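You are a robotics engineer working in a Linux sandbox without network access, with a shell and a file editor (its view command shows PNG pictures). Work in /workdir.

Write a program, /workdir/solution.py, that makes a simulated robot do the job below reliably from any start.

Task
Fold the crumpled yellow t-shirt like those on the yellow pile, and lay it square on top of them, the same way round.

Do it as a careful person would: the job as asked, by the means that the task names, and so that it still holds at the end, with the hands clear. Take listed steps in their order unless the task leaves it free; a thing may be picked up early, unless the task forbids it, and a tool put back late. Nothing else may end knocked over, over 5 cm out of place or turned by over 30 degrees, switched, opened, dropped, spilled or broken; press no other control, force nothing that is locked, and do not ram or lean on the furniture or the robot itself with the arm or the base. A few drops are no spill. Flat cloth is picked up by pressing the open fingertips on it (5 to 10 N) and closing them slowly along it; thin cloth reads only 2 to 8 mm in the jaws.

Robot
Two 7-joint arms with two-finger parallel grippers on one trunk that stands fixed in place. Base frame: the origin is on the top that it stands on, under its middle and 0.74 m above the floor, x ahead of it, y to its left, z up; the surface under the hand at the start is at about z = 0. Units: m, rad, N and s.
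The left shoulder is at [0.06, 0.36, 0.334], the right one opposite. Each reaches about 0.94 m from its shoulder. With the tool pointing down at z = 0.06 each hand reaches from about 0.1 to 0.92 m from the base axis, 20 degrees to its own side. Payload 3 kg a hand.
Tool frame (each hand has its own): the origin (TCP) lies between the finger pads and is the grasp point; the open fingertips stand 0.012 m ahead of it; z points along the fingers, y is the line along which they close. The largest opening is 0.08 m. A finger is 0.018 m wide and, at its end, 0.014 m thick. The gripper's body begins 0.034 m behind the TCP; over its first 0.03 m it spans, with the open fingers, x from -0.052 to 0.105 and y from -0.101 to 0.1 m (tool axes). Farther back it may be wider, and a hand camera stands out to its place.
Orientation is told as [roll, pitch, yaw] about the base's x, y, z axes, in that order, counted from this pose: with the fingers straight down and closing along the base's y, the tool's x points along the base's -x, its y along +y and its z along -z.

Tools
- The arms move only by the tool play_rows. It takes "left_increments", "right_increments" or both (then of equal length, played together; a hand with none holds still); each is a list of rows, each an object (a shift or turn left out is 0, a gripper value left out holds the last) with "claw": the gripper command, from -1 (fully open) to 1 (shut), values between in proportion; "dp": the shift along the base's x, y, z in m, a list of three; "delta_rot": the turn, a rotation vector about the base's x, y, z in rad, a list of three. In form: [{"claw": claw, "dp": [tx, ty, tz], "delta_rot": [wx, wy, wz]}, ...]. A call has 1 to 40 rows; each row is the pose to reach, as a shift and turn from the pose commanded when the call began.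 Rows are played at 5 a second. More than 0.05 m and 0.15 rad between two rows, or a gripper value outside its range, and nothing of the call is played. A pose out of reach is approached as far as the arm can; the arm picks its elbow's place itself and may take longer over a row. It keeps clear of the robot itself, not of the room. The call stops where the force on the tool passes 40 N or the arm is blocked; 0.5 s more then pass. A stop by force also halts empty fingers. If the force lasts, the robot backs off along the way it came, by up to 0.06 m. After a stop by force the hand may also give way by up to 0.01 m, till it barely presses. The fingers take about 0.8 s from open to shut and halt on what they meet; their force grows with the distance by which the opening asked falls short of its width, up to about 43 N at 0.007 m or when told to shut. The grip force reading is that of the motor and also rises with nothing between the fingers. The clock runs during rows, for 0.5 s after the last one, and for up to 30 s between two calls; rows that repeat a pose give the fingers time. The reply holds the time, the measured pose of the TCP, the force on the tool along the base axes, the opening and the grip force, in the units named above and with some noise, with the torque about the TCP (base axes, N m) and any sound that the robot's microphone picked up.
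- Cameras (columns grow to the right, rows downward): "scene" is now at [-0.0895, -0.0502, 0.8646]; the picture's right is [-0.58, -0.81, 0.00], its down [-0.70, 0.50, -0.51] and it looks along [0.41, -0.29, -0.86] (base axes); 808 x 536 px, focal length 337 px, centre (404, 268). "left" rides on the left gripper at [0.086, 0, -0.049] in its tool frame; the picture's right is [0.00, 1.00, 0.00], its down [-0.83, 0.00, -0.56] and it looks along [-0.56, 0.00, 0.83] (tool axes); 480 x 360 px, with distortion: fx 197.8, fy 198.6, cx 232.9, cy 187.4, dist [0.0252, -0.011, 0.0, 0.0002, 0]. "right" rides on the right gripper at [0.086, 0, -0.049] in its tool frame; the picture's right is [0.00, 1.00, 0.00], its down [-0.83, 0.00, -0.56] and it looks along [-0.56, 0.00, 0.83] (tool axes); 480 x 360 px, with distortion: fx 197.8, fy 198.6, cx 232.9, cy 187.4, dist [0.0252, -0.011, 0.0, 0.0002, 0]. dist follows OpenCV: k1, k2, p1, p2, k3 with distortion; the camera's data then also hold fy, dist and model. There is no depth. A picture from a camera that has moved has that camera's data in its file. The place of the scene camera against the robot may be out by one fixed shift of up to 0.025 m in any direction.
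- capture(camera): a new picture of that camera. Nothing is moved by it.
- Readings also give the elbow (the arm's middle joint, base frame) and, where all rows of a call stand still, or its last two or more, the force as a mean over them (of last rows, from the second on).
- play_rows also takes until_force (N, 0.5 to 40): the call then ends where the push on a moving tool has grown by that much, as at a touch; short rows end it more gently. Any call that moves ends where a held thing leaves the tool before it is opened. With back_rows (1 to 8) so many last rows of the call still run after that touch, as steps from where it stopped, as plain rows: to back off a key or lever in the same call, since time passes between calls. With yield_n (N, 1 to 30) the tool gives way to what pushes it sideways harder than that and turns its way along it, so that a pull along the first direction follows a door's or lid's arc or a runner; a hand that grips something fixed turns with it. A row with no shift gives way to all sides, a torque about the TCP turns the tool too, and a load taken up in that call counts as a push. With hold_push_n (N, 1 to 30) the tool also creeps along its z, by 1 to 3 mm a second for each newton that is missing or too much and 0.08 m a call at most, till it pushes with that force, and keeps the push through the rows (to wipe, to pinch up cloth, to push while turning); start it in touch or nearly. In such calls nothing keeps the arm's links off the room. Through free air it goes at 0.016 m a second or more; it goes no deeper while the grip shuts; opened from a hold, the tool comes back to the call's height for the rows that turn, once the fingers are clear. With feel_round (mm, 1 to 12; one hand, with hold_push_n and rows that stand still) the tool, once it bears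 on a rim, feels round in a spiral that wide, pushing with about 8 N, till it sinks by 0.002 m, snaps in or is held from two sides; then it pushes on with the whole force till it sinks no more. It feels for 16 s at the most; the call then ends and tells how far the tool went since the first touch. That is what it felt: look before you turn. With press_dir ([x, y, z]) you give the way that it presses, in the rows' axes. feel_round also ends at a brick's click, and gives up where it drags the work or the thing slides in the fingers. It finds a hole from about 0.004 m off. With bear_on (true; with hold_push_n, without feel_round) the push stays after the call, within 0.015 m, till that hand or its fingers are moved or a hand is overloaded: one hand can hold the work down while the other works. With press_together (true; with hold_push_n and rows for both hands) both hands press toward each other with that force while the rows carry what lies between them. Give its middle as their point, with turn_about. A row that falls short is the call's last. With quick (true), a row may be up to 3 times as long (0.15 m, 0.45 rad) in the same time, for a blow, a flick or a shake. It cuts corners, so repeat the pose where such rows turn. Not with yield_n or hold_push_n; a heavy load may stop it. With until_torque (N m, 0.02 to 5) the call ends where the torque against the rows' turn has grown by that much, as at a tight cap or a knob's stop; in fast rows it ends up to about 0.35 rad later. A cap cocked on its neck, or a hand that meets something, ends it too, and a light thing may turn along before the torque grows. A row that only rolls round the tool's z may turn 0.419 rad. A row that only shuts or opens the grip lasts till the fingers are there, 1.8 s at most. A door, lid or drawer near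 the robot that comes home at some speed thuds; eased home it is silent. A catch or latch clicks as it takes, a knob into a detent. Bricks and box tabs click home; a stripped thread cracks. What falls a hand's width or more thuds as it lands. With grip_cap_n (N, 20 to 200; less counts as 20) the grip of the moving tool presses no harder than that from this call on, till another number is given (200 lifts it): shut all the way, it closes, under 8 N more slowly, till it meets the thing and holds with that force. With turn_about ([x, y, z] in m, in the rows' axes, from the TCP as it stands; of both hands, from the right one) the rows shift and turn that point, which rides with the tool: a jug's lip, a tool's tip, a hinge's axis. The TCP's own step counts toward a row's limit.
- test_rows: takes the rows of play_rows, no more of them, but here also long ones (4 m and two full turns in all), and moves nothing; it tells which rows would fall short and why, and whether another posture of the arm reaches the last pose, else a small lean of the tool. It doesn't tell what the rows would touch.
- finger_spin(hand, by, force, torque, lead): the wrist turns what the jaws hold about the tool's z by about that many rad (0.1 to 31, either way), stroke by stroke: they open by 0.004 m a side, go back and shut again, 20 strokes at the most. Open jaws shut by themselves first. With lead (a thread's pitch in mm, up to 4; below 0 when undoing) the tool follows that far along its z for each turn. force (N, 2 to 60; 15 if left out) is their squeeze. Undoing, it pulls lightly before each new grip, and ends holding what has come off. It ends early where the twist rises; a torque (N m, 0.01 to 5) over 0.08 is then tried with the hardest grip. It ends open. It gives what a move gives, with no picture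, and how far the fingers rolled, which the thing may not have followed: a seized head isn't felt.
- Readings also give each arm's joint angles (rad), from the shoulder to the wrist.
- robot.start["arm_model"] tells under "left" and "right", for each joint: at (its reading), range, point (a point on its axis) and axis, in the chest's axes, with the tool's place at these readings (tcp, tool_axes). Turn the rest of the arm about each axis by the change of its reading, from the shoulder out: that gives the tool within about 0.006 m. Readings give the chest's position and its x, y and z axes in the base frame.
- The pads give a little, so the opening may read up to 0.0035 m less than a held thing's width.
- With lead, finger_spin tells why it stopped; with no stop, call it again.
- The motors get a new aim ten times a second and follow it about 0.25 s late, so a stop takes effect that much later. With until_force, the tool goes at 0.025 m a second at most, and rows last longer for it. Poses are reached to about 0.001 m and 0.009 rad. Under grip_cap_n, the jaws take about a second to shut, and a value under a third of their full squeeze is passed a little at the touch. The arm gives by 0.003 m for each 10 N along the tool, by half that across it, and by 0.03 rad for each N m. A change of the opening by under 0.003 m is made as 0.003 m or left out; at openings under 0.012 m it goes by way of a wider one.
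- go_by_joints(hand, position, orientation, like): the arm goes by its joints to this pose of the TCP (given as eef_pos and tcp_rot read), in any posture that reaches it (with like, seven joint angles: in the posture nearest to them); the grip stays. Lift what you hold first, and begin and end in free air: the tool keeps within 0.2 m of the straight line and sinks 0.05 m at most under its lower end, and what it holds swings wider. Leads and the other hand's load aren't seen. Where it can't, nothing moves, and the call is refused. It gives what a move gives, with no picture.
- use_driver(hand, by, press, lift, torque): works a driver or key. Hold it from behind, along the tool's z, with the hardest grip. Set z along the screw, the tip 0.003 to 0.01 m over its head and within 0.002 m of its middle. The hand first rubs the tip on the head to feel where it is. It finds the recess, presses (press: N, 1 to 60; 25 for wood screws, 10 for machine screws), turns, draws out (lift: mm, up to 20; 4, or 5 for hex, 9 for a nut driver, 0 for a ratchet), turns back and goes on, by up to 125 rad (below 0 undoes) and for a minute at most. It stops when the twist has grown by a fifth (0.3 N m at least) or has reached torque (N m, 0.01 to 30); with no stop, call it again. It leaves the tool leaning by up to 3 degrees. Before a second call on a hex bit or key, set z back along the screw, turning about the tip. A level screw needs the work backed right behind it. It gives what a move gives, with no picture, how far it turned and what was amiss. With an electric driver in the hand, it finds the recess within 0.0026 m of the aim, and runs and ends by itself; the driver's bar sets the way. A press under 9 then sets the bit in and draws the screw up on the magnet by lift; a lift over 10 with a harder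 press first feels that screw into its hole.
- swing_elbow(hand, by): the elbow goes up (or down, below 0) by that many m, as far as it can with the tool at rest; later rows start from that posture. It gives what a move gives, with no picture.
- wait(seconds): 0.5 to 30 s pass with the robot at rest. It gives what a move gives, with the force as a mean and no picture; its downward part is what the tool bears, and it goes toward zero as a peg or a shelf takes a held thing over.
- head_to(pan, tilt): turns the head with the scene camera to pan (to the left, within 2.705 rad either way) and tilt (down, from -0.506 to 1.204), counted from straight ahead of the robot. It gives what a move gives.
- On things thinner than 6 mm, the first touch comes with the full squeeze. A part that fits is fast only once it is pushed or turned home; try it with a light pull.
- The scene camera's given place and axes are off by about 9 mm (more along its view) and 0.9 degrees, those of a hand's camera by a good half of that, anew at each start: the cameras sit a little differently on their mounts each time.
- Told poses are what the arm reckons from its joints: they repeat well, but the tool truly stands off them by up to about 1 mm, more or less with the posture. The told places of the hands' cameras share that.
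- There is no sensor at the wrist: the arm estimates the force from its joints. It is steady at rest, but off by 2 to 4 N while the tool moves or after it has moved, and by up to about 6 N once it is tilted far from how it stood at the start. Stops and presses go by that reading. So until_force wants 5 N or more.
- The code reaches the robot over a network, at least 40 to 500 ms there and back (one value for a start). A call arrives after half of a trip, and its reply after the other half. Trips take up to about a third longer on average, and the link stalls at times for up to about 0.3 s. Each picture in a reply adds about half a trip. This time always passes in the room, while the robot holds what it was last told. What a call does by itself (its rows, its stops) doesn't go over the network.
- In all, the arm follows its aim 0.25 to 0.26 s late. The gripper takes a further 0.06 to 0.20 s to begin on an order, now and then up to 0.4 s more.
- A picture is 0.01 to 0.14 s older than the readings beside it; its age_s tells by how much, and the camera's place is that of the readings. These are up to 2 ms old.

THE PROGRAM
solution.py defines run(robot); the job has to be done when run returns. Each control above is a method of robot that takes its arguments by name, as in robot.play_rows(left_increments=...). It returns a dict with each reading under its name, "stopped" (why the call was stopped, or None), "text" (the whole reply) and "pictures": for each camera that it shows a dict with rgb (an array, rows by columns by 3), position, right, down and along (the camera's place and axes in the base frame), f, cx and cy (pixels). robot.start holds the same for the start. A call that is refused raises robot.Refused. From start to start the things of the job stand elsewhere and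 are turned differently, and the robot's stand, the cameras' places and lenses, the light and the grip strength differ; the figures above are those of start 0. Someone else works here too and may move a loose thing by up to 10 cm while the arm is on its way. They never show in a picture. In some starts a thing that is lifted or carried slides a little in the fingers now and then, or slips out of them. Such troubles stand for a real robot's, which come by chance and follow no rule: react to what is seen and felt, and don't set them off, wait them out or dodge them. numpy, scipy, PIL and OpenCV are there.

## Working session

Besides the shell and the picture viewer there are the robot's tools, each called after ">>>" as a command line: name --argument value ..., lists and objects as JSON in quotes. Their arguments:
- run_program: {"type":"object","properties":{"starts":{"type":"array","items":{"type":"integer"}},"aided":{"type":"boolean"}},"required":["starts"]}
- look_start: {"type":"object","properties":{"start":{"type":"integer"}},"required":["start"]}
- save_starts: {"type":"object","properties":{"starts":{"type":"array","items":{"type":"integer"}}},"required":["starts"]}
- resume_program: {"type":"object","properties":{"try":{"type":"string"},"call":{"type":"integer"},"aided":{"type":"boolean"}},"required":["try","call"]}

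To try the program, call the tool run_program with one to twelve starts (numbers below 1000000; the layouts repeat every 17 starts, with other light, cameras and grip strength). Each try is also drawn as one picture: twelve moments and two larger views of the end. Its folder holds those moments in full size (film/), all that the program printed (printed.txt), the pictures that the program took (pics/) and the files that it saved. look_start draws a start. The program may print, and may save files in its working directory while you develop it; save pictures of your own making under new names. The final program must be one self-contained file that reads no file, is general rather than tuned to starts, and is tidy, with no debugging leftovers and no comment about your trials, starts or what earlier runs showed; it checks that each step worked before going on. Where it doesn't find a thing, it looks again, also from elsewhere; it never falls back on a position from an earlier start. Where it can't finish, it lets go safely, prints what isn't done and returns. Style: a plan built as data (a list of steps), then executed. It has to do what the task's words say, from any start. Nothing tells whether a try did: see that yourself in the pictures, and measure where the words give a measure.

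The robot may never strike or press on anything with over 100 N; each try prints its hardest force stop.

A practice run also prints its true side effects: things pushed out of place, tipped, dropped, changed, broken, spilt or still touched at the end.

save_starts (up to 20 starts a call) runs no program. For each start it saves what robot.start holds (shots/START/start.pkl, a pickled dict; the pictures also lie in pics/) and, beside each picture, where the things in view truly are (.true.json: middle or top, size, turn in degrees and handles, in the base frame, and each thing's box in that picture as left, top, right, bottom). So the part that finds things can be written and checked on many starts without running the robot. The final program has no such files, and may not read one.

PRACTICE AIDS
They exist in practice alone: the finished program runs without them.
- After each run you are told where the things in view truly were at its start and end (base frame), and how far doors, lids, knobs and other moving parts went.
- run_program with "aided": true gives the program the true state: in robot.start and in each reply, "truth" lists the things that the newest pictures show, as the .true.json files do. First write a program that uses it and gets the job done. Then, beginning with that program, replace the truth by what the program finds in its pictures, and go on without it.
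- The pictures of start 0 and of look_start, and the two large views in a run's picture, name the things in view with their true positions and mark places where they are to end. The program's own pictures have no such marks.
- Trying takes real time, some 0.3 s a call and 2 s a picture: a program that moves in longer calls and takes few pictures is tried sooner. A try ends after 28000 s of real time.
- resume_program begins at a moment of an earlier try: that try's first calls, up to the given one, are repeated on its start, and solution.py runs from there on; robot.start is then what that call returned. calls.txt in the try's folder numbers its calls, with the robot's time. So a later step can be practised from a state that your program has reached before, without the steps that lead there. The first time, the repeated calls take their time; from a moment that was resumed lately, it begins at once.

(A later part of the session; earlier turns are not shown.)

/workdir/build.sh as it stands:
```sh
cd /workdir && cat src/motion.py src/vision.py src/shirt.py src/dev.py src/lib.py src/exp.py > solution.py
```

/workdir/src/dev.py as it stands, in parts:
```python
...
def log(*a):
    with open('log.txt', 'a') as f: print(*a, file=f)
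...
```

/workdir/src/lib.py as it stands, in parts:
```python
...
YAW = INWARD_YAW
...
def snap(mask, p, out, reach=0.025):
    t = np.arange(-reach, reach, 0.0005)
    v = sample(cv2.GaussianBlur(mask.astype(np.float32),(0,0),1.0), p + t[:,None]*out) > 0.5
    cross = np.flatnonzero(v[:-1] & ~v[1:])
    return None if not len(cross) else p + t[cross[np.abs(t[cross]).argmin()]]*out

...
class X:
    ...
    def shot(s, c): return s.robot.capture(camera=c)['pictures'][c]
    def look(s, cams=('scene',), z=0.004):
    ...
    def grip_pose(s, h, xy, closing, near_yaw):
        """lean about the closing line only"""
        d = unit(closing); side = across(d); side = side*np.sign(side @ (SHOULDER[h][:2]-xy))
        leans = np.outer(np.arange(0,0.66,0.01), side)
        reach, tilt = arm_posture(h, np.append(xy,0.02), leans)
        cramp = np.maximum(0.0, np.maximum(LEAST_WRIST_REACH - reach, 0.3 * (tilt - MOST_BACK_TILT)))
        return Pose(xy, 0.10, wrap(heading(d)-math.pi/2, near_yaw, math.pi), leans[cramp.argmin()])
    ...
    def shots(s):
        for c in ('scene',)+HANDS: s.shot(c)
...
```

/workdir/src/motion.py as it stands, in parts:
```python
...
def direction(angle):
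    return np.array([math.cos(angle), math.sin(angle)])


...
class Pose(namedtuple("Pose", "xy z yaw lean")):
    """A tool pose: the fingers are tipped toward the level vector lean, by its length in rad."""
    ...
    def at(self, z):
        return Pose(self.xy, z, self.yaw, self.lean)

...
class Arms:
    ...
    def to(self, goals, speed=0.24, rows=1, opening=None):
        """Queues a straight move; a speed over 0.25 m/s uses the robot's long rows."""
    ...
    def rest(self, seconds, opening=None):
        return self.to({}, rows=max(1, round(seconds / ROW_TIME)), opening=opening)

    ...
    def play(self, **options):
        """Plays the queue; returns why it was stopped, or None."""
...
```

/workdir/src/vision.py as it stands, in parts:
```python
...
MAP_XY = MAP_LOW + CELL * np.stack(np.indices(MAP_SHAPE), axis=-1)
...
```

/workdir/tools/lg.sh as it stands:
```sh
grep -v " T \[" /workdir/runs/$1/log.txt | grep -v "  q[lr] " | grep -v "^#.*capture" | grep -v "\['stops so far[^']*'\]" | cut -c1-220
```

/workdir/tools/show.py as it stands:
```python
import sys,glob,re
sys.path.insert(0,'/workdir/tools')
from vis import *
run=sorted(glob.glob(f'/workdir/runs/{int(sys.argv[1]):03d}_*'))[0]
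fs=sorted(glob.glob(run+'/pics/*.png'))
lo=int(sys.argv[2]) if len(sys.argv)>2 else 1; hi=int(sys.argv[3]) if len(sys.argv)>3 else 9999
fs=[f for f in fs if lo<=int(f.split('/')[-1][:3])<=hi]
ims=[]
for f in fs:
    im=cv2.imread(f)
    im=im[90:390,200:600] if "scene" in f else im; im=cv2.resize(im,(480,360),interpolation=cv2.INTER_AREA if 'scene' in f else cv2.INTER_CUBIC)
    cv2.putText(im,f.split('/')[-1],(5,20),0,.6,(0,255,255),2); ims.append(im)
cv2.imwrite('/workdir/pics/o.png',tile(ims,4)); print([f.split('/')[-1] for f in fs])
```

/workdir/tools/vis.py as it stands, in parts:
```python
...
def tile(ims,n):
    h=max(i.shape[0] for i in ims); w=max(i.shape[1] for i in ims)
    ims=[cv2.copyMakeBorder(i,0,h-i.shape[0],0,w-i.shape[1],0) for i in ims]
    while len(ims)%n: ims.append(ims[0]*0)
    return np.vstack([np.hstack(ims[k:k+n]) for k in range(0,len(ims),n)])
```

View /workdir/pics/o.png

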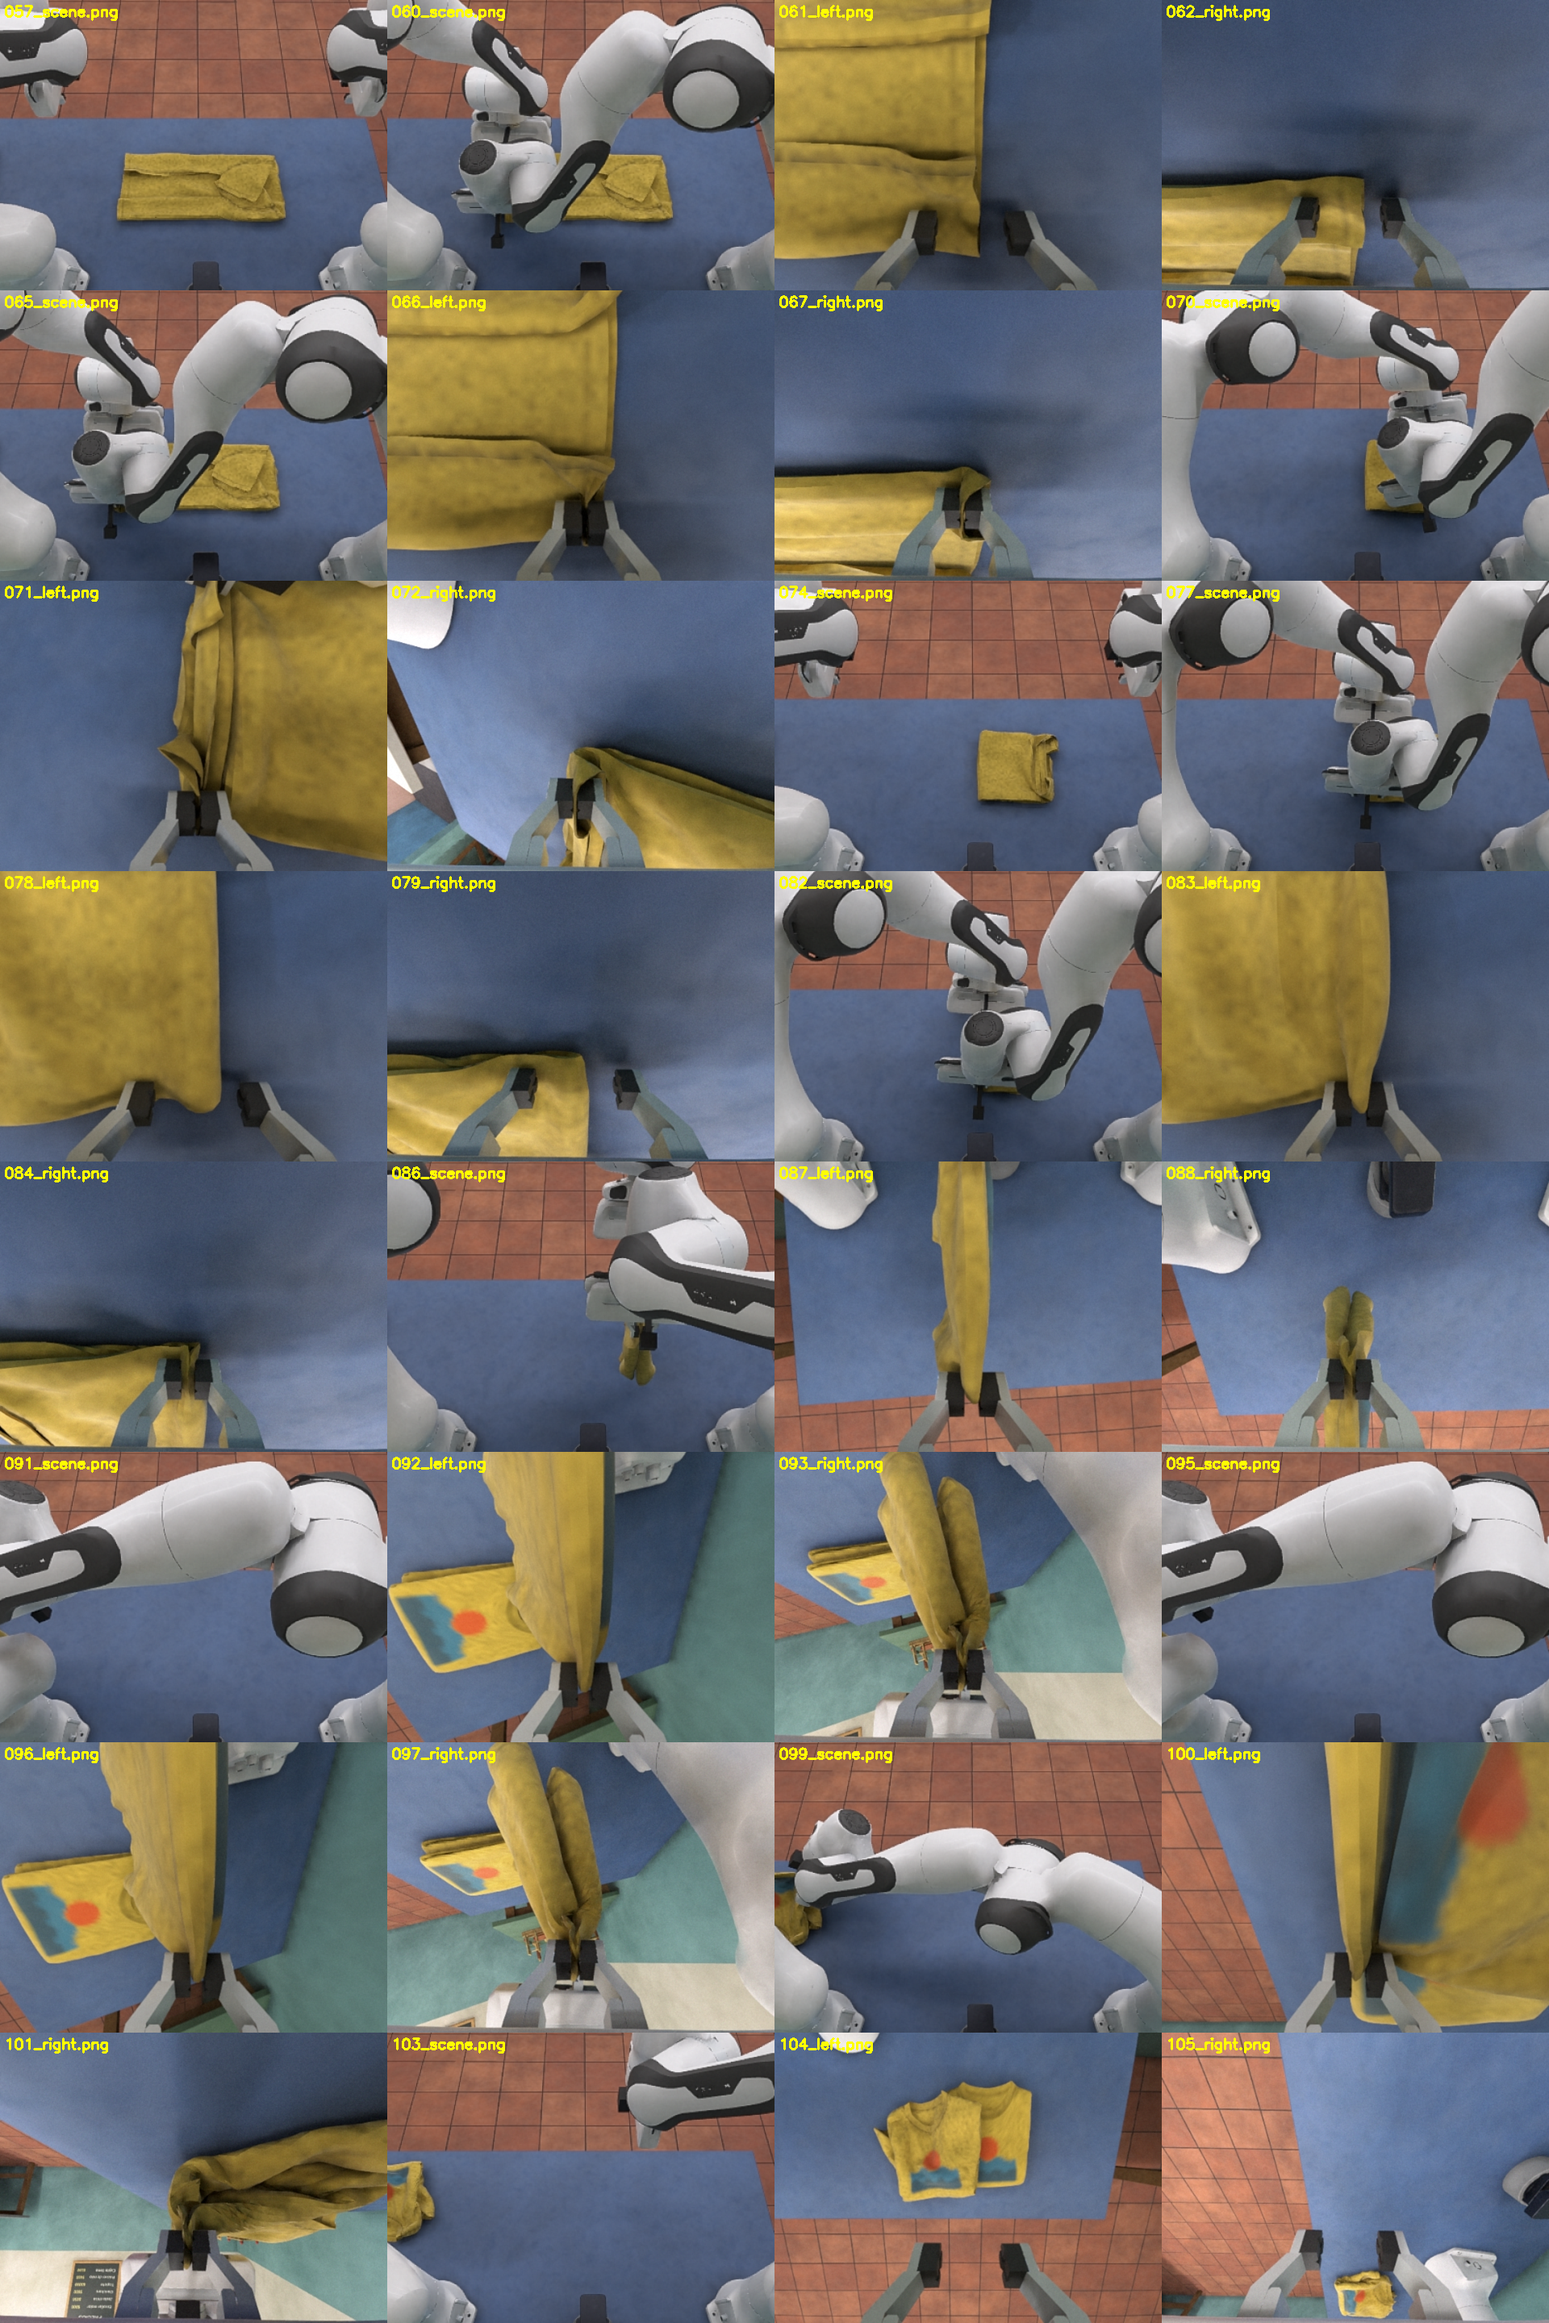

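```bash
cd /workdir && python3 tools/zoom.py - 0.012 0.15 0.45 -0.28 0.28 runs/017_start16/pics/057_scene.png runs/017_start16/pics/074_scene.png; cp pics/o.png pics/a.png; python3 - <<'EOF'
import cv2,numpy as np
a=cv2.imread('/workdir/pics/a.png'); a=cv2.resize(a,None,fx=1.5,fy=1.5,interpolation=cv2.INTER_CUBIC)
b=cv2.imread('/workdir/runs/017_start16/pics/104_left.png')[20:220,100:350]; b=cv2.resize(b,None,fx=3.3,fy=3.3,interpolation=cv2.INTER_CUBIC)
c=cv2.imread('/workdir/runs/017_start16/pics/071_left.png'); c=cv2.resize(c,None,fx=1.7,fy=1.7)
o=np.zeros((a.shape[0]+max(b.shape[0],c.shape[0]),max(a.shape[1],b.shape[1]+c.shape[1]),3),np.uint8)
o[:a.shape[0],:a.shape[1]]=a; o[a.shape[0]:a.shape[0]+b.shape[0],:b.shape[1]]=b; o[a.shape[0]:a.shape[0]+c.shape[0],b.shape[1]:b.shape[1]+c.shape[1]]=c
cv2.imwrite('/workdir/pics/o.png',o)
EOF
grep " T \[" runs/017_start16/log.txt
```

```text
      T [[0.256, 0.214, 0.007], [0.338, 0.204, 0.02], [0.249, -0.134, 0.017], [0.336, -0.121, 0.013]] neck [0.274, -0.198, 0.002] open 0.52 top 0.028
      T [[0.246, 0.224, 0.018], [0.344, 0.216, 0.018], [0.251, -0.119, 0.017], [0.338, -0.106, 0.013]] neck [0.277, -0.191, 0.003] open 0.53 top 0.027
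      T [[0.243, -0.157, 0.036], [0.34, -0.183, 0.044], [0.25, -0.121, 0.013], [0.338, -0.107, 0.011]] neck [0.277, -0.193, 0.003] open 0.25 top 0.048
      T [[0.249, -0.166, 0.036], [0.336, -0.21, 0.024], [0.25, -0.12, 0.013], [0.338, -0.106, 0.011]] neck [0.277, -0.193, 0.003] open 0.26 top 0.054
      T [[0.249, -0.164, 0.035], [0.336, -0.21, 0.025], [0.25, -0.12, 0.013], [0.338, -0.106, 0.011]] neck [0.276, -0.193, 0.003] open 0.26 top 0.054
      T [[0.248, -0.153, 0.033], [0.337, -0.198, 0.023], [0.249, -0.109, 0.013], [0.337, -0.096, 0.011]] neck [0.273, -0.184, 0.004] open 0.24 top 0.055
      T [[0.168, -0.108, 0.064], [0.345, -0.121, 0.076], [0.255, -0.11, 0.139], [0.299, -0.095, 0.12]] neck [0.278, -0.085, 0.06] open 0.1 top 0.28
      T [[0.205, 0.42, 0.058], [0.241, 0.608, 0.069], [0.228, 0.515, 0.11], [0.207, 0.51, 0.123]] neck [0.202, 0.495, 0.063] open 0.11 top 0.278
      T [[0.194, 0.418, 0.06], [0.226, 0.602, 0.066], [0.222, 0.514, 0.108], [0.206, 0.509, 0.123]] neck [0.193, 0.495, 0.063] open 0.1 top 0.278
      T [[0.287, 0.407, 0.029], [0.248, 0.605, 0.05], [0.292, 0.547, 0.017], [0.299, 0.539, 0.02]] neck [0.23, 0.525, 0.014] open 0.27 top 0.08
      T [[0.287, 0.407, 0.029], [0.246, 0.604, 0.049], [0.291, 0.547, 0.016], [0.297, 0.539, 0.017]] neck [0.229, 0.523, 0.011] open 0.3 top 0.077
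```

View /workdir/pics/o.png

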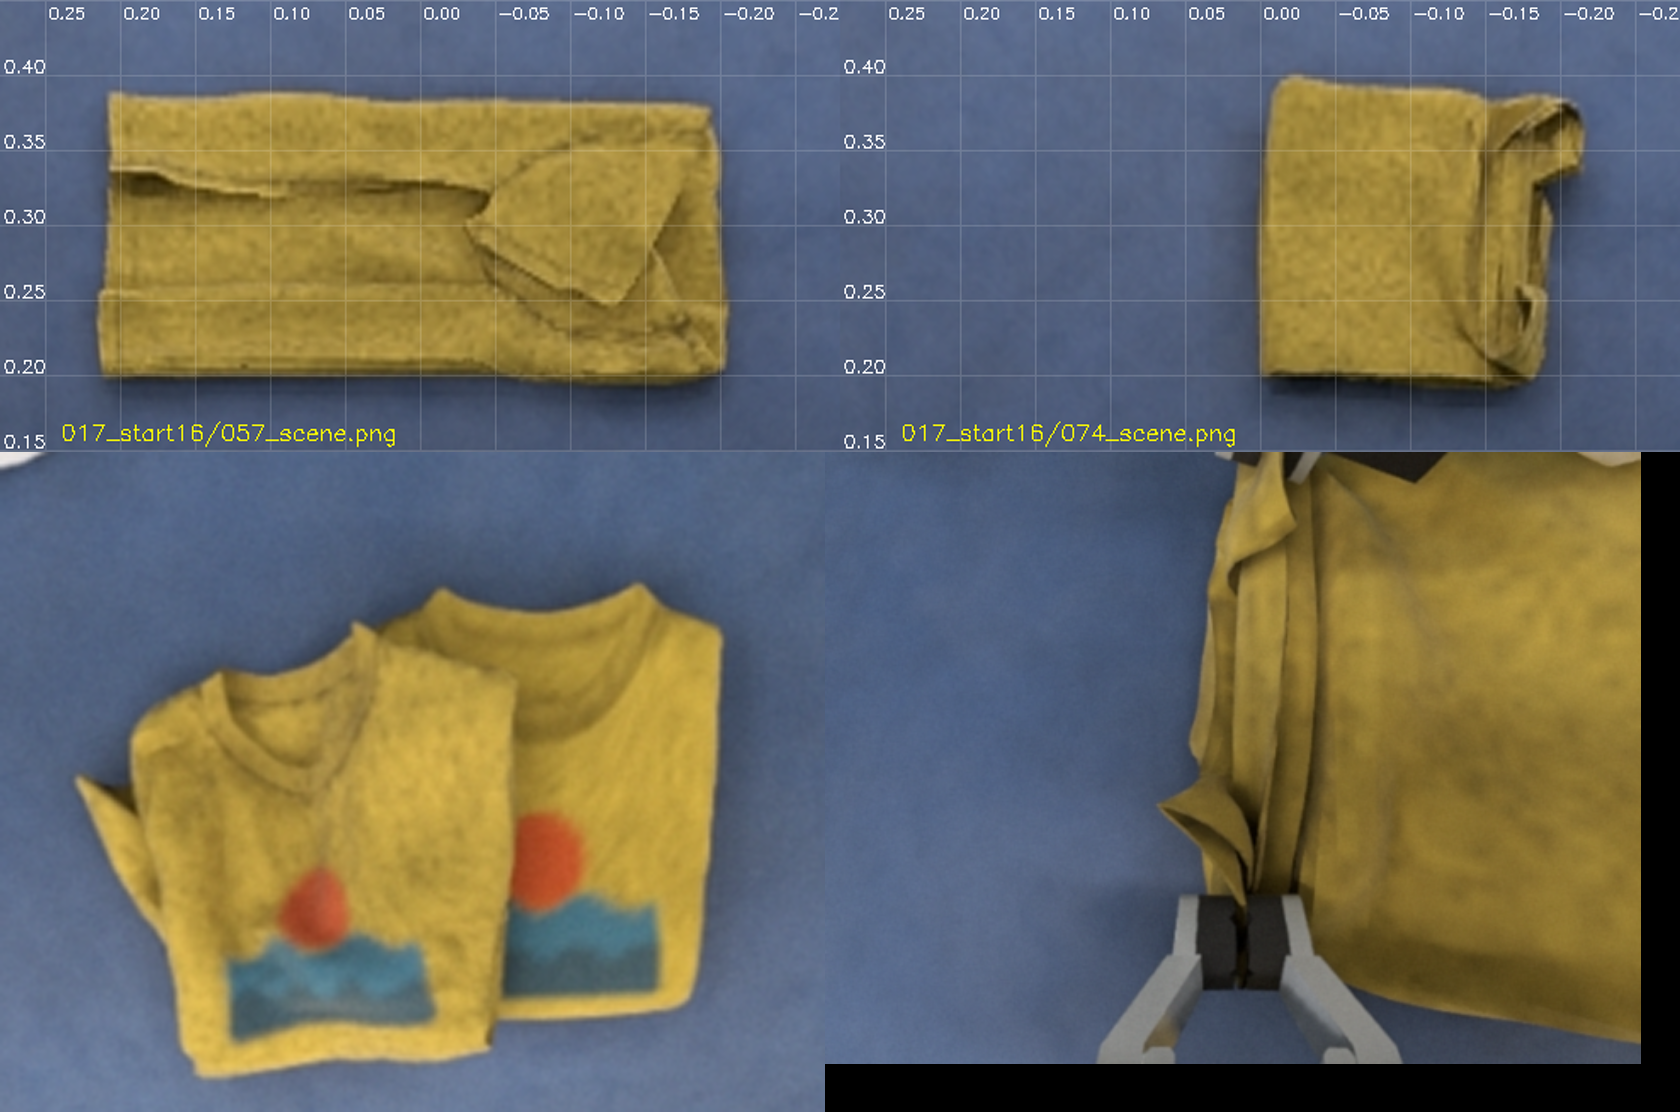

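View /workdir/runs/017_start16/film.png

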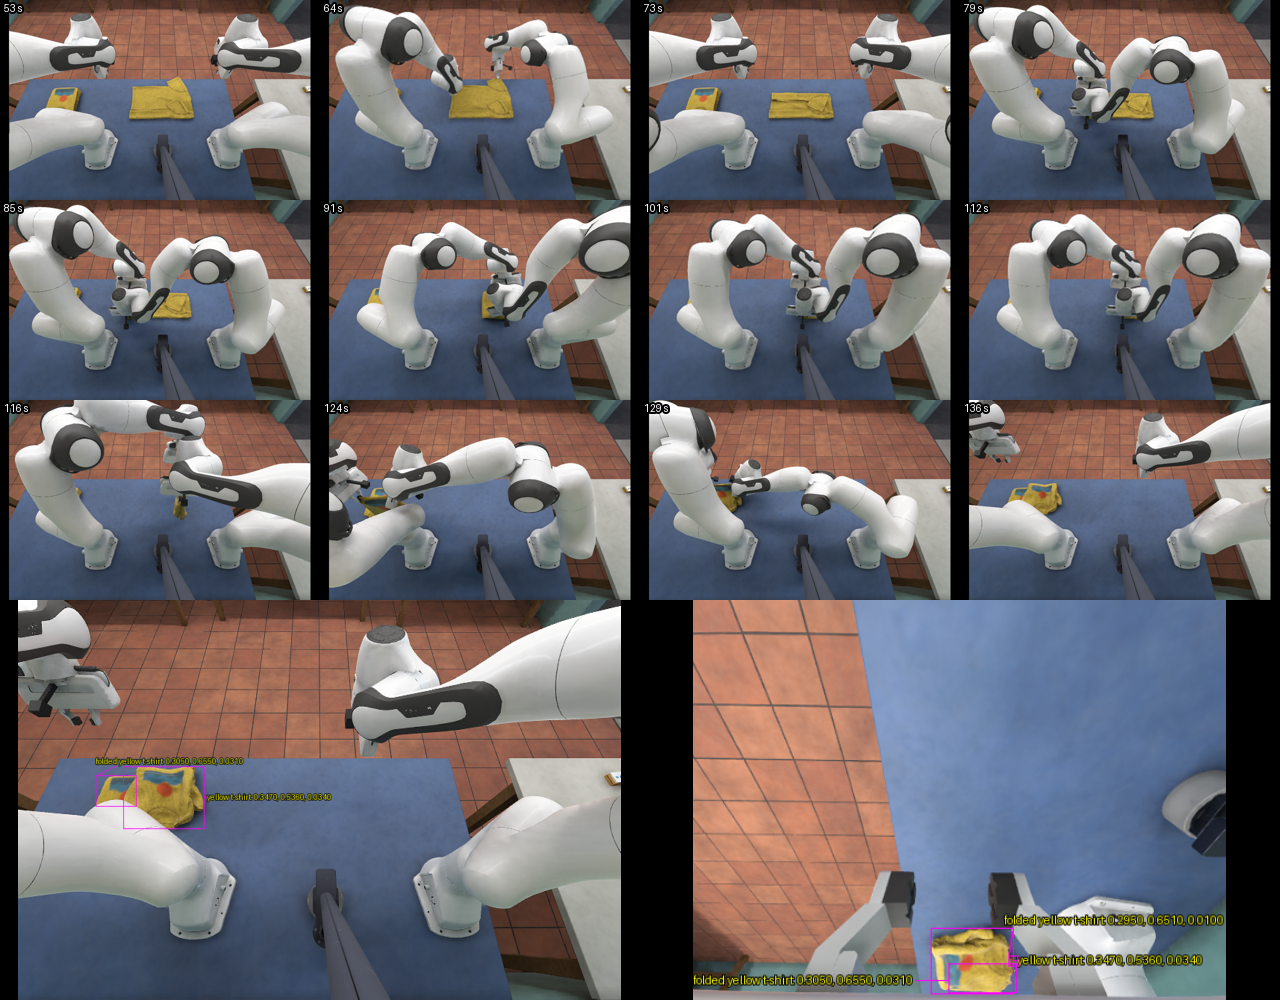

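```bash
cd /workdir && grep -v capture runs/017_start16/calls.txt | tail -16; cat > src/exp.py <<'EOF'

def overview(x, y):
    x.a.to({'left': Pose((0.40, y), 0.32, 0, (-0.5,0))}, speed=0.5).rest(0.4).play(); x.shot('left')
def press(x, h, xy, yaw, top, force=5):
    a = x.a
    a.to({h: Pose(xy, top+0.04, yaw, x.grip_pose(h, np.array(xy), direction(yaw+math.pi/2), yaw).lean)}, speed=0.4, opening={h: 0.08}).rest(0.4).play()
    a.to({h: a.goal[h].at(top-0.04)}, speed=0.05).play(until_force=force)
def run(robot):
    x = X(robot, '011_start16'); a = x.a; clock = robot.start['clock']
    if clock > 130 and MODE == 'A':
        a.goal['left'] = a.aim['left']
        press(x, 'left', (0.33,0.59), -math.pi/2, 0.08); x.shot('left')
        g = a.goal['left']; a.to({'left': g._replace(xy=g.xy+[0,0.12])}, speed=0.06).rest(0.2).play(); x.shot('left')
        a.to({'left': a.goal['left'].at(0.14)}); overview(x, 0.62)
    elif clock > 130:
        a.goal['left'] = a.aim['left']
        a.to({'left': Pose((0.32,0.615),0.11,0)}, speed=0.4, opening={'left':0.06}).rest(0.4).play(); x.shot('left')
        a.to({'left': Pose((0.32,0.615),0.05,0)}, speed=0.05).play(until_force=6); x.shot('left')
        a.rest(0.2, {'left':0.03}).rest(0.2, {'left':0}).play(); x.shot('left')
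        g = a.goal['left']; a.to({'left': g.at(g.z+0.012)}, speed=0.06).to({'left': g._replace(xy=g.xy+[0,0.125], z=g.z+0.012)}, speed=0.08).rest(0.2).play(); x.shot('left')
        a.rest(0.4, {'left':0.05}).to({'left': a.goal['left'].at(0.14)}); overview(x, 0.62)
    else:
        press(x, 'left', (0.295,-0.10), 0, 0.05); x.shots()
        g = a.goal['left']; a.to({'left': g._replace(xy=g.xy+[0,0.2])}, speed=0.08).rest(0.2).play(); x.shots()
        g = a.goal['left']; a.to({'left': g._replace(yaw=-math.pi/2, xy=g.xy+[0.01,0.05])}, rows=20).rest(0.2).play(); x.shots()
        a.to({'left': a.goal['left'].at(0.14)}); overview(x, 0.2)
MODE = 'A'
EOF
sh build.sh
```

```text
39 62.3 s play_rows
40 63.9 s play_rows
41 68.9 s play_rows
42 71.7 s play_rows
43 72.9 s go_by_joints
45 79.0 s play_rows
49 85.4 s play_rows
53 90.5 s play_rows
57 95.4 s play_rows
59 101.5 s play_rows
63 112.4 s play_rows
67 116.1 s play_rows
71 123.9 s play_rows
75 125.0 s play_rows
79 129.3 s play_rows
83 135.2 s play_rows
```

>>> resume_program --try "017_start16" --call 83 --aided true

```text
start 16: the program ran to its end; ended at 148 s after 7 calls; force stops 0; side effects: none; picture: runs/018_start16/film.png
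truly, at the start (base frame, m): yellow t-shirt middle [0.262, 0.241, 0.026], its own corners (two of the hem, then the upper outer ends) [[0.245, 0.25, 0.001], [0.271, 0.188, 0.001], [0.288, 0.149, 0.005], [0.207, 0.323, 0.001]], the middle of its top edge [0.247, 0.127, 0.001], 24% lying open; folded yellow t-shirt middle [0.305, 0.655, 0.031], turned 91.0 degrees; folded yellow t-shirt middle [0.295, 0.651, 0.01], turned 89.0 degrees
truly, at the end (base frame, m): yellow t-shirt middle [0.345, 0.639, 0.038], its own corners (two of the hem, then the upper outer ends) [[0.28, 0.508, 0.028], [0.248, 0.716, 0.049], [0.289, 0.635, 0.048], [0.295, 0.628, 0.05]], the middle of its top edge [0.226, 0.621, 0.044], 31% lying open; folded yellow t-shirt middle [0.305, 0.715, 0.031], turned 94.0 degrees; folded yellow t-shirt middle [0.293, 0.707, 0.01], turned 91.0 degrees
```

```bash
cd /workdir && sed -i "s/^MODE = 'A'/MODE = 'B'/" src/exp.py && sh build.sh
```

```text
(no output)
```

>>> resume_program --try "017_start16" --call 83 --aided true

```text
start 16: the program ran to its end; ended at 149 s after 10 calls; force stops 0; side effects: none; picture: runs/019_start16/film.png
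truly, at the start (base frame, m): yellow t-shirt middle [0.262, 0.241, 0.026], its own corners (two of the hem, then the upper outer ends) [[0.245, 0.25, 0.001], [0.271, 0.188, 0.001], [0.288, 0.149, 0.005], [0.207, 0.323, 0.001]], the middle of its top edge [0.247, 0.127, 0.001], 24% lying open; folded yellow t-shirt middle [0.305, 0.655, 0.031], turned 91.0 degrees; folded yellow t-shirt middle [0.295, 0.651, 0.01], turned 89.0 degrees
truly, at the end (base frame, m): yellow t-shirt middle [0.34, 0.655, 0.05], its own corners (two of the hem, then the upper outer ends) [[0.258, 0.524, 0.022], [0.251, 0.748, 0.048], [0.287, 0.672, 0.047], [0.291, 0.651, 0.047]], the middle of its top edge [0.224, 0.66, 0.043], 31% lying open; folded yellow t-shirt middle [0.302, 0.677, 0.031], turned 97.0 degrees; folded yellow t-shirt middle [0.292, 0.657, 0.01], turned 91.0 degrees
```

>>> resume_program --try "017_start16" --call 57 --aided true

```text
start 16: the program ran to its end; ended at 115 s after 15 calls; force stops 0; side effects: none; picture: runs/020_start16/film.png
truly, at the start (base frame, m): yellow t-shirt middle [0.262, 0.241, 0.026], its own corners (two of the hem, then the upper outer ends) [[0.245, 0.25, 0.001], [0.271, 0.188, 0.001], [0.288, 0.149, 0.005], [0.207, 0.323, 0.001]], the middle of its top edge [0.247, 0.127, 0.001], 24% lying open; folded yellow t-shirt middle [0.305, 0.655, 0.031], turned 91.0 degrees; folded yellow t-shirt middle [0.295, 0.651, 0.01], turned 89.0 degrees
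truly, at the end (base frame, m): yellow t-shirt middle [0.311, 0.151, 0.012], its own corners (two of the hem, then the upper outer ends) [[0.223, 0.178, 0.037], [0.2, 0.092, 0.011], [0.282, 0.187, 0.013], [0.305, 0.102, 0.01]], the middle of its top edge [0.204, 0.151, 0.002], 27% lying open
```

```bash
cd /workdir && for r in 018 019 020; do sh tools/lg.sh ${r}_start16 | grep -v "^  *r "; done; python3 - <<'EOF'
import sys,glob; sys.path.insert(0,'/workdir/tools')
from vis import *
ims=[]
for r in ('018','019','020'):
    for f in sorted(glob.glob(f'/workdir/runs/{r}_start16/pics/*left.png')):
        im=cv2.imread(f); cv2.putText(im,r+f.split('/')[-1],(5,20),0,.6,(0,255,255),2); ims.append(im)
cv2.imwrite('/workdir/pics/o.png',tile(ims,4))
EOF
```

```text
#1 play_rows  real 2 clock 138.2 
      l [0.3304, 0.5891, 0.1203] [-0.007, -0.003, -1.573] F[0.1, -1.5, 0.6] w0.0801 g0.1
#2 play_rows  real 17 clock 141.4 stopped in row 8 (left hand): the force on the tool changed by as much as was asked; the commanded pose now lies on the row's line, as far along as the tool got
      l [0.3309, 0.5895, 0.0638] [-0.005, -0.003, -1.571] F[-1.9, -1.2, 3.8] w0.0801 g0.0
      ['stops so far: 3, the hardest at 40 N', "stopped in row 8 (left hand): the force on the tool changed by as much as was asked; the commanded pose now lies on the row's line, as far along as the tool got"]
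#4 play_rows  real 38 clock 144.5 
      l [0.3311, 0.7086, 0.0637] [-0.005, -0.005, -1.571] F[-0.5, -3.9, 4.9] w0.0801 g0.0
#6 play_rows  real 48 clock 148.4 
      l [0.3985, 0.6205, 0.3187] [0.002, 0.499, -0.003] F[-2.1, 1.1, -0.1] w0.0801 g0.1
#1 play_rows  real 1 clock 136.9 
      l [0.3206, 0.6142, 0.1104] [-0.005, -0.003, -0.002] F[0.4, -1.9, 2.2] w0.0598 g0.1
#3 play_rows  real 13 clock 139.9 stopped in row 7 (left hand): the force on the tool changed by as much as was asked; the commanded pose now lies on the row's line, as far along as the tool got
      l [0.3208, 0.6142, 0.0606] [-0.012, -0.002, -0.002] F[-1.8, -3.3, 6.7] w0.0603 g1.1
      ['stops so far: 3, the hardest at 40 N', "stopped in row 7 (left hand): the force on the tool changed by as much as was asked; the commanded pose now lies on the row's line, as far along as the tool got"]
#5 play_rows  real 31 clock 142.5 
      l [0.321, 0.6138, 0.062] [-0.005, 0.002, -0.007] F[-1.6, -4.6, 8.7] w0.0077 g19.3
#7 play_rows  real 56 clock 145.4 
      l [0.3204, 0.7397, 0.0719] [-0.004, 0.002, -0.005] F[-2.5, -1.8, 1.0] w0.0068 g17.2
#9 play_rows  real 72 clock 148.5 
      l [0.3989, 0.6203, 0.3193] [0.009, 0.501, 0.004] F[-1.9, 1.1, -0.5] w0.0499 g0.1
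#1 play_rows  real 2 clock 98.2 
      l [0.2949, -0.0999, 0.0892] [-0.002, 0.005, 0.001] F[0.7, 0.2, 0.9] w0.0796 g0.1
#2 play_rows  real 13 clock 101.9 stopped in row 9 (left hand): the force on the tool changed by as much as was asked; the commanded pose now lies on the row's line, as far along as the tool got
      l [0.2959, -0.1012, 0.0215] [0.002, 0.005, 0.002] F[-0.3, -1.0, 3.9] w0.0796 g0.1
      ['stops so far: 1, the hardest at 40 N', "stopped in row 9 (left hand): the force on the tool changed by as much as was asked; the commanded pose now lies on the row's line, as far along as the tool got"]
#6 play_rows  real 35 clock 105.5 
      l [0.2953, 0.099, 0.0213] [-0.002, 0.004, 0.0] F[0.9, -3.5, 3.6] w0.0794 g0.1
#10 play_rows  real 75 clock 110.8 
      l [0.305, 0.1494, 0.0216] [-0.003, 0.002, -1.571] F[-0.2, 0.1, 3.5] w0.0796 g0.3
#14 play_rows  real 91 clock 115.2 
      l [0.3991, 0.201, 0.3194] [-0.005, 0.499, 0.0] F[-2.9, -0.2, -0.7] w0.0796 g0.1
```

View /workdir/pics/o.png

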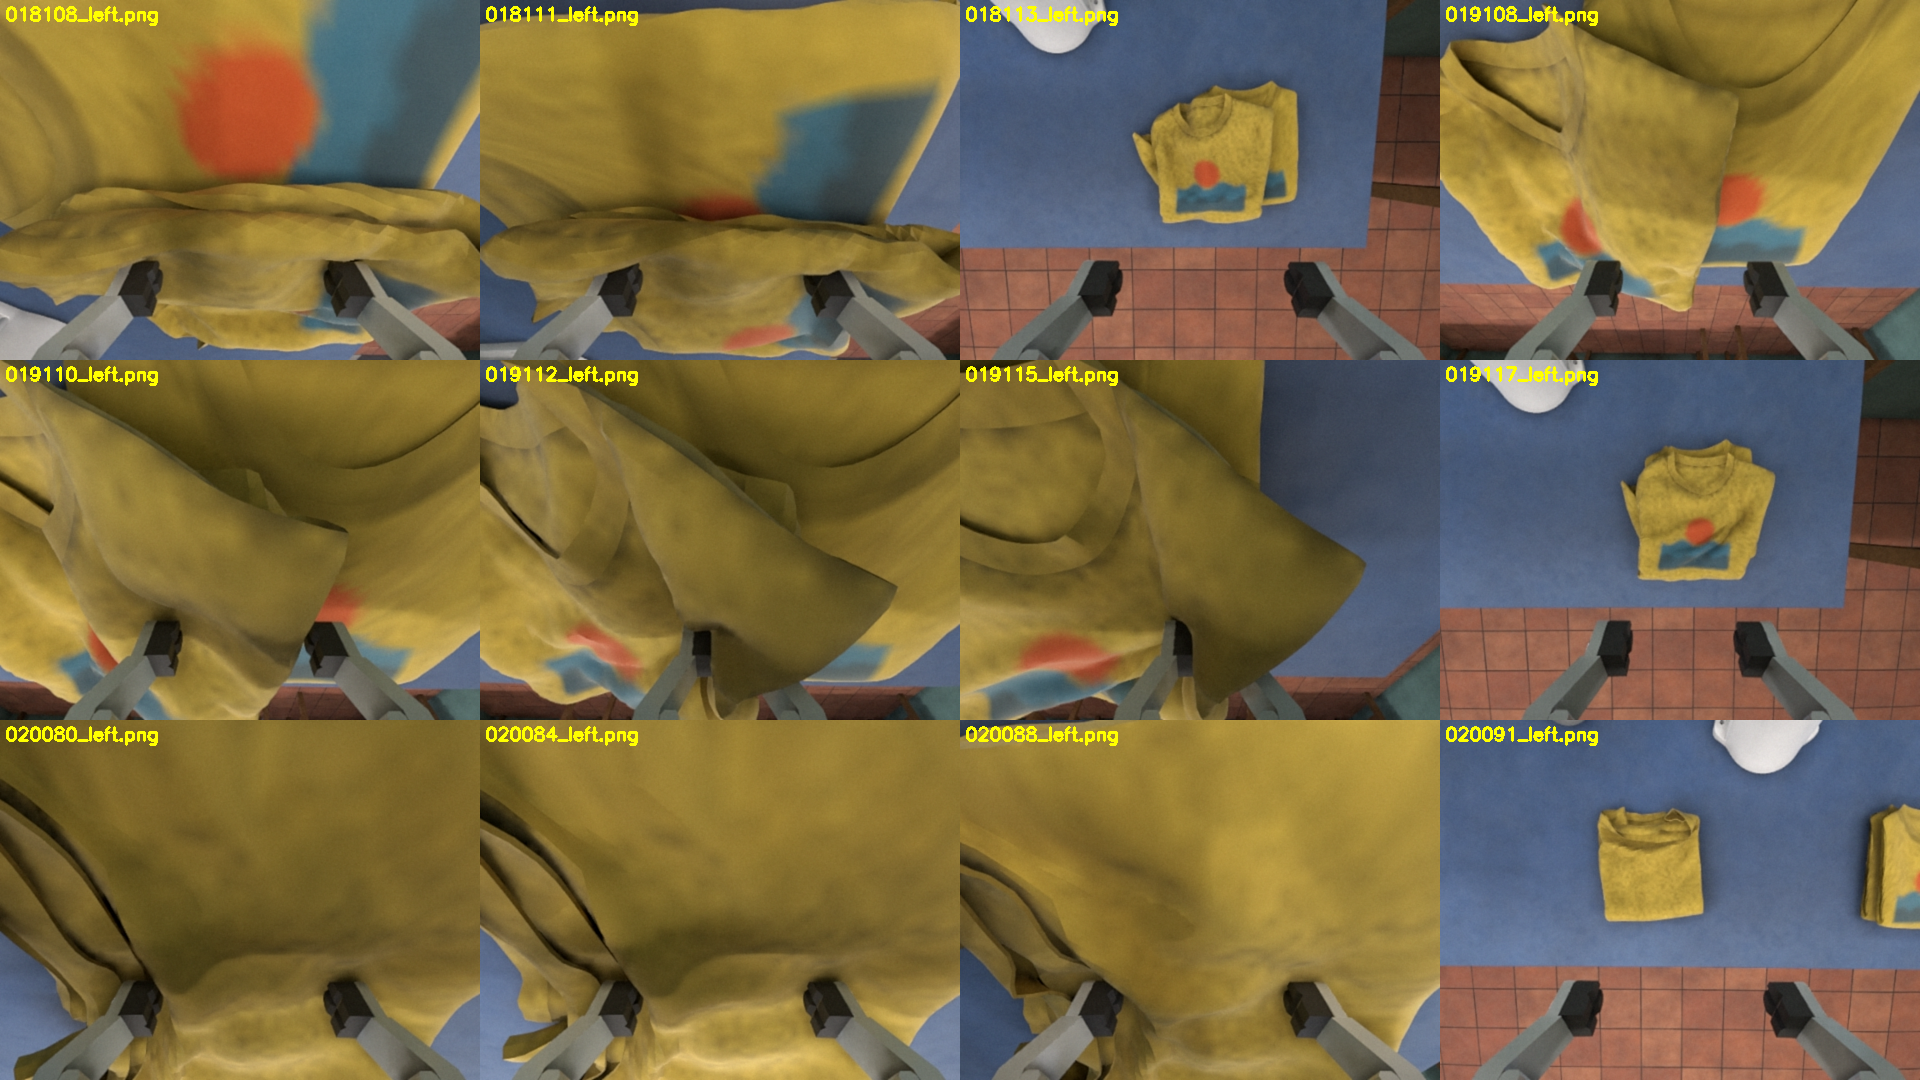

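```bash
cd /workdir && grep -v capture runs/020_start16/calls.txt | tail -4; cat > src/exp.py <<'EOF'

def overview(x, y):
    x.a.to({'left': Pose((0.40, y), 0.32, 0, (-0.5,0))}, speed=0.5).rest(0.4).play(); x.shot('left')
def press(x, h, xy, yaw, top, force=5):
    a = x.a
    a.to({h: Pose(xy, top+0.04, yaw, x.grip_pose(h, np.array(xy), direction(yaw+math.pi/2), yaw).lean)}, speed=0.4, opening={h: 0.08}).rest(0.4).play()
    a.to({h: a.goal[h].at(top-0.04)}, speed=0.05).play(until_force=force)
def run(robot):
    x = X(robot, '011_start16'); a = x.a; clock = robot.start['clock']
    a.goal['left'] = a.aim['left']
    v = x.look(('left',), 0.015); c = MAP_XY[v.cloth].mean(0); e = snap(v.cloth, c+[0,0.095], np.array([0,1.0]), 0.04); w = 0.19
    log(c, e)
    p = e - [0,0.008]
    a.to({'left': Pose(p,0.07,0), 'right': Pose((0.45,-0.02),0.22,YAW['right'],(0,0.0))}, speed=0.4, opening={'left':0.05}).rest(0.2)
    a.to({'left': Pose(p,0.017,0)}, speed=0.06).rest(0.2).play(); x.shot('left')
    a.rest(0.2, {'left':0.025}).rest(0.2, {'left':0}).play(); x.shots()
    a.to({'right': Pose((0.40,-0.12),0.22,-math.pi/2,(0,0.3))}, speed=0.4)
    a.to({'left': Pose(p,0.11,0,(0,-0.3))}, speed=0.1).rest(0.2).play(); x.shots()
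    top = 0.042
    a.to({'left': Pose(p,top+w+0.02,0)}, speed=0.1).rest(0.6).play(); x.shots()
    s = -1 if MODE == 'A' else 1
    y0 = x.pc[1]-s*0.095
    a.to({'left': Pose((x.pc[0], y0),top+w+0.02,0)}, speed=0.2).rest(1).play(); x.shots()
    a.to({'left': Pose((x.pc[0], y0),top+w-0.01,0)}, speed=0.1)
    a.to({'left': Pose((x.pc[0], y0+s*0.175),top+0.05,0,(0,-s*0.6))}, speed=0.1).rest(0.2).play(); x.shots()
    a.rest(0.4, {'left':0.04}).to({'left': Pose((x.pc[0], y0+s*0.21),0.14,0,(0,-s*0.6))}); overview(x, 0.64)
MODE = 'A'
EOF
sh build.sh
```

```text
59 101.9 s play_rows
63 105.5 s play_rows
67 110.8 s play_rows
71 115.2 s play_rows
```

>>> resume_program --try "020_start16" --call 71 --aided true

```text
start 16: the program ran to its end; ended at 141 s after 25 calls; force stops 0; side effects: none; picture: runs/021_start16/film.png
truly, at the start (base frame, m): yellow t-shirt middle [0.262, 0.241, 0.026], its own corners (two of the hem, then the upper outer ends) [[0.245, 0.25, 0.001], [0.271, 0.188, 0.001], [0.288, 0.149, 0.005], [0.207, 0.323, 0.001]], the middle of its top edge [0.247, 0.127, 0.001], 24% lying open; folded yellow t-shirt middle [0.305, 0.655, 0.031], turned 91.0 degrees; folded yellow t-shirt middle [0.295, 0.651, 0.01], turned 89.0 degrees
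truly, at the end (base frame, m): yellow t-shirt middle [0.327, 0.662, 0.064], its own corners (two of the hem, then the upper outer ends) [[0.221, 0.658, 0.054], [0.239, 0.617, 0.051], [0.289, 0.625, 0.048], [0.364, 0.655, 0.047]], the middle of its top edge [0.295, 0.604, 0.047], 20% lying open; folded yellow t-shirt middle [0.305, 0.655, 0.031], turned 91.0 degrees; folded yellow t-shirt middle [0.295, 0.651, 0.01], turned 89.0 degrees
```

```bash
cd /workdir && sh tools/lg.sh 021_start16 | grep -v "^  *r "; grep " T \[" runs/021_start16/log.txt; python3 tools/show.py 21
```

```text
[0.30874219 0.15001635] [0.30874219 0.24751635]
#2 play_rows  real 11 clock 118.4 
      l [0.3091, 0.2387, 0.0201] [-0.009, 0.183, 0.0] F[-3.0, -0.8, 13.9] w0.0495 g0.1
#4 play_rows  real 22 clock 119.9 
      l [0.3102, 0.2385, 0.0206] [0.0, 0.181, 0.0] F[-2.5, -2.4, 13.8] w0.0037 g27.7
#8 play_rows  real 66 clock 125.6 
      l [0.308, 0.2394, 0.11] [-0.307, 0.347, -0.051] F[-2.3, 1.0, -0.6] w0.0035 g27.9
#12 play_rows  real 87 clock 128.7 
      l [0.3089, 0.2391, 0.2518] [0.0, 0.355, -0.002] F[-1.4, -0.9, -1.6] w0.0035 g28.0
#16 play_rows  real 116 clock 133.3 
      l [0.3059, 0.7474, 0.2517] [0.005, 0.005, 0.002] F[-1.0, -1.2, -1.0] w0.0035 g28.0
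#20 play_rows  real 146 clock 138.0 
      l [0.3059, 0.5728, 0.0917] [0.618, 0.235, 0.075] F[-2.6, 0.6, 2.0] w0.0035 g27.6
#24 play_rows  real 165 clock 141.2 
      l [0.4003, 0.6398, 0.3197] [0.003, 0.504, 0.005] F[-1.9, 0.4, -0.4] w0.0396 g0.0
      T [[0.223, 0.178, 0.037], [0.2, 0.092, 0.011], [0.282, 0.188, 0.012], [0.305, 0.102, 0.01]] neck [0.204, 0.152, 0.002] open 0.26 top 0.053
      T [[0.199, 0.196, 0.032], [0.202, 0.105, 0.01], [0.283, 0.203, 0.012], [0.307, 0.117, 0.01]] neck [0.207, 0.167, 0.002] open 0.26 top 0.05
      T [[0.256, 0.26, 0.012], [0.201, 0.106, 0.006], [0.28, 0.203, 0.015], [0.307, 0.118, 0.01]] neck [0.205, 0.165, 0.002] open 0.24 top 0.12
      T [[0.261, 0.276, 0.159], [0.219, 0.203, 0.007], [0.257, 0.239, 0.038], [0.336, 0.206, 0.023]] neck [0.244, 0.249, 0.004] open 0.14 top 0.262
      T [[0.266, 0.77, 0.142], [0.239, 0.627, 0.049], [0.287, 0.625, 0.053], [0.363, 0.656, 0.05]] neck [0.293, 0.604, 0.05] open 0.2 top 0.257
      T [[0.227, 0.658, 0.05], [0.239, 0.611, 0.048], [0.289, 0.625, 0.047], [0.364, 0.655, 0.047]] neck [0.295, 0.604, 0.047] open 0.19 top 0.112
      T [[0.221, 0.658, 0.054], [0.239, 0.617, 0.051], [0.289, 0.625, 0.048], [0.364, 0.655, 0.047]] neck [0.295, 0.604, 0.047] open 0.2 top 0.113
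['095_left.png', '097_left.png', '099_scene.png', '100_left.png', '101_right.png', '103_scene.png', '104_left.png', '105_right.png', '107_scene.png', '108_left.png', '109_right.png', '111_scene.png', '112_left.png', '113_right.png', '115_scene.png', '116_left.png', '117_right.png', '119_left.png']
```

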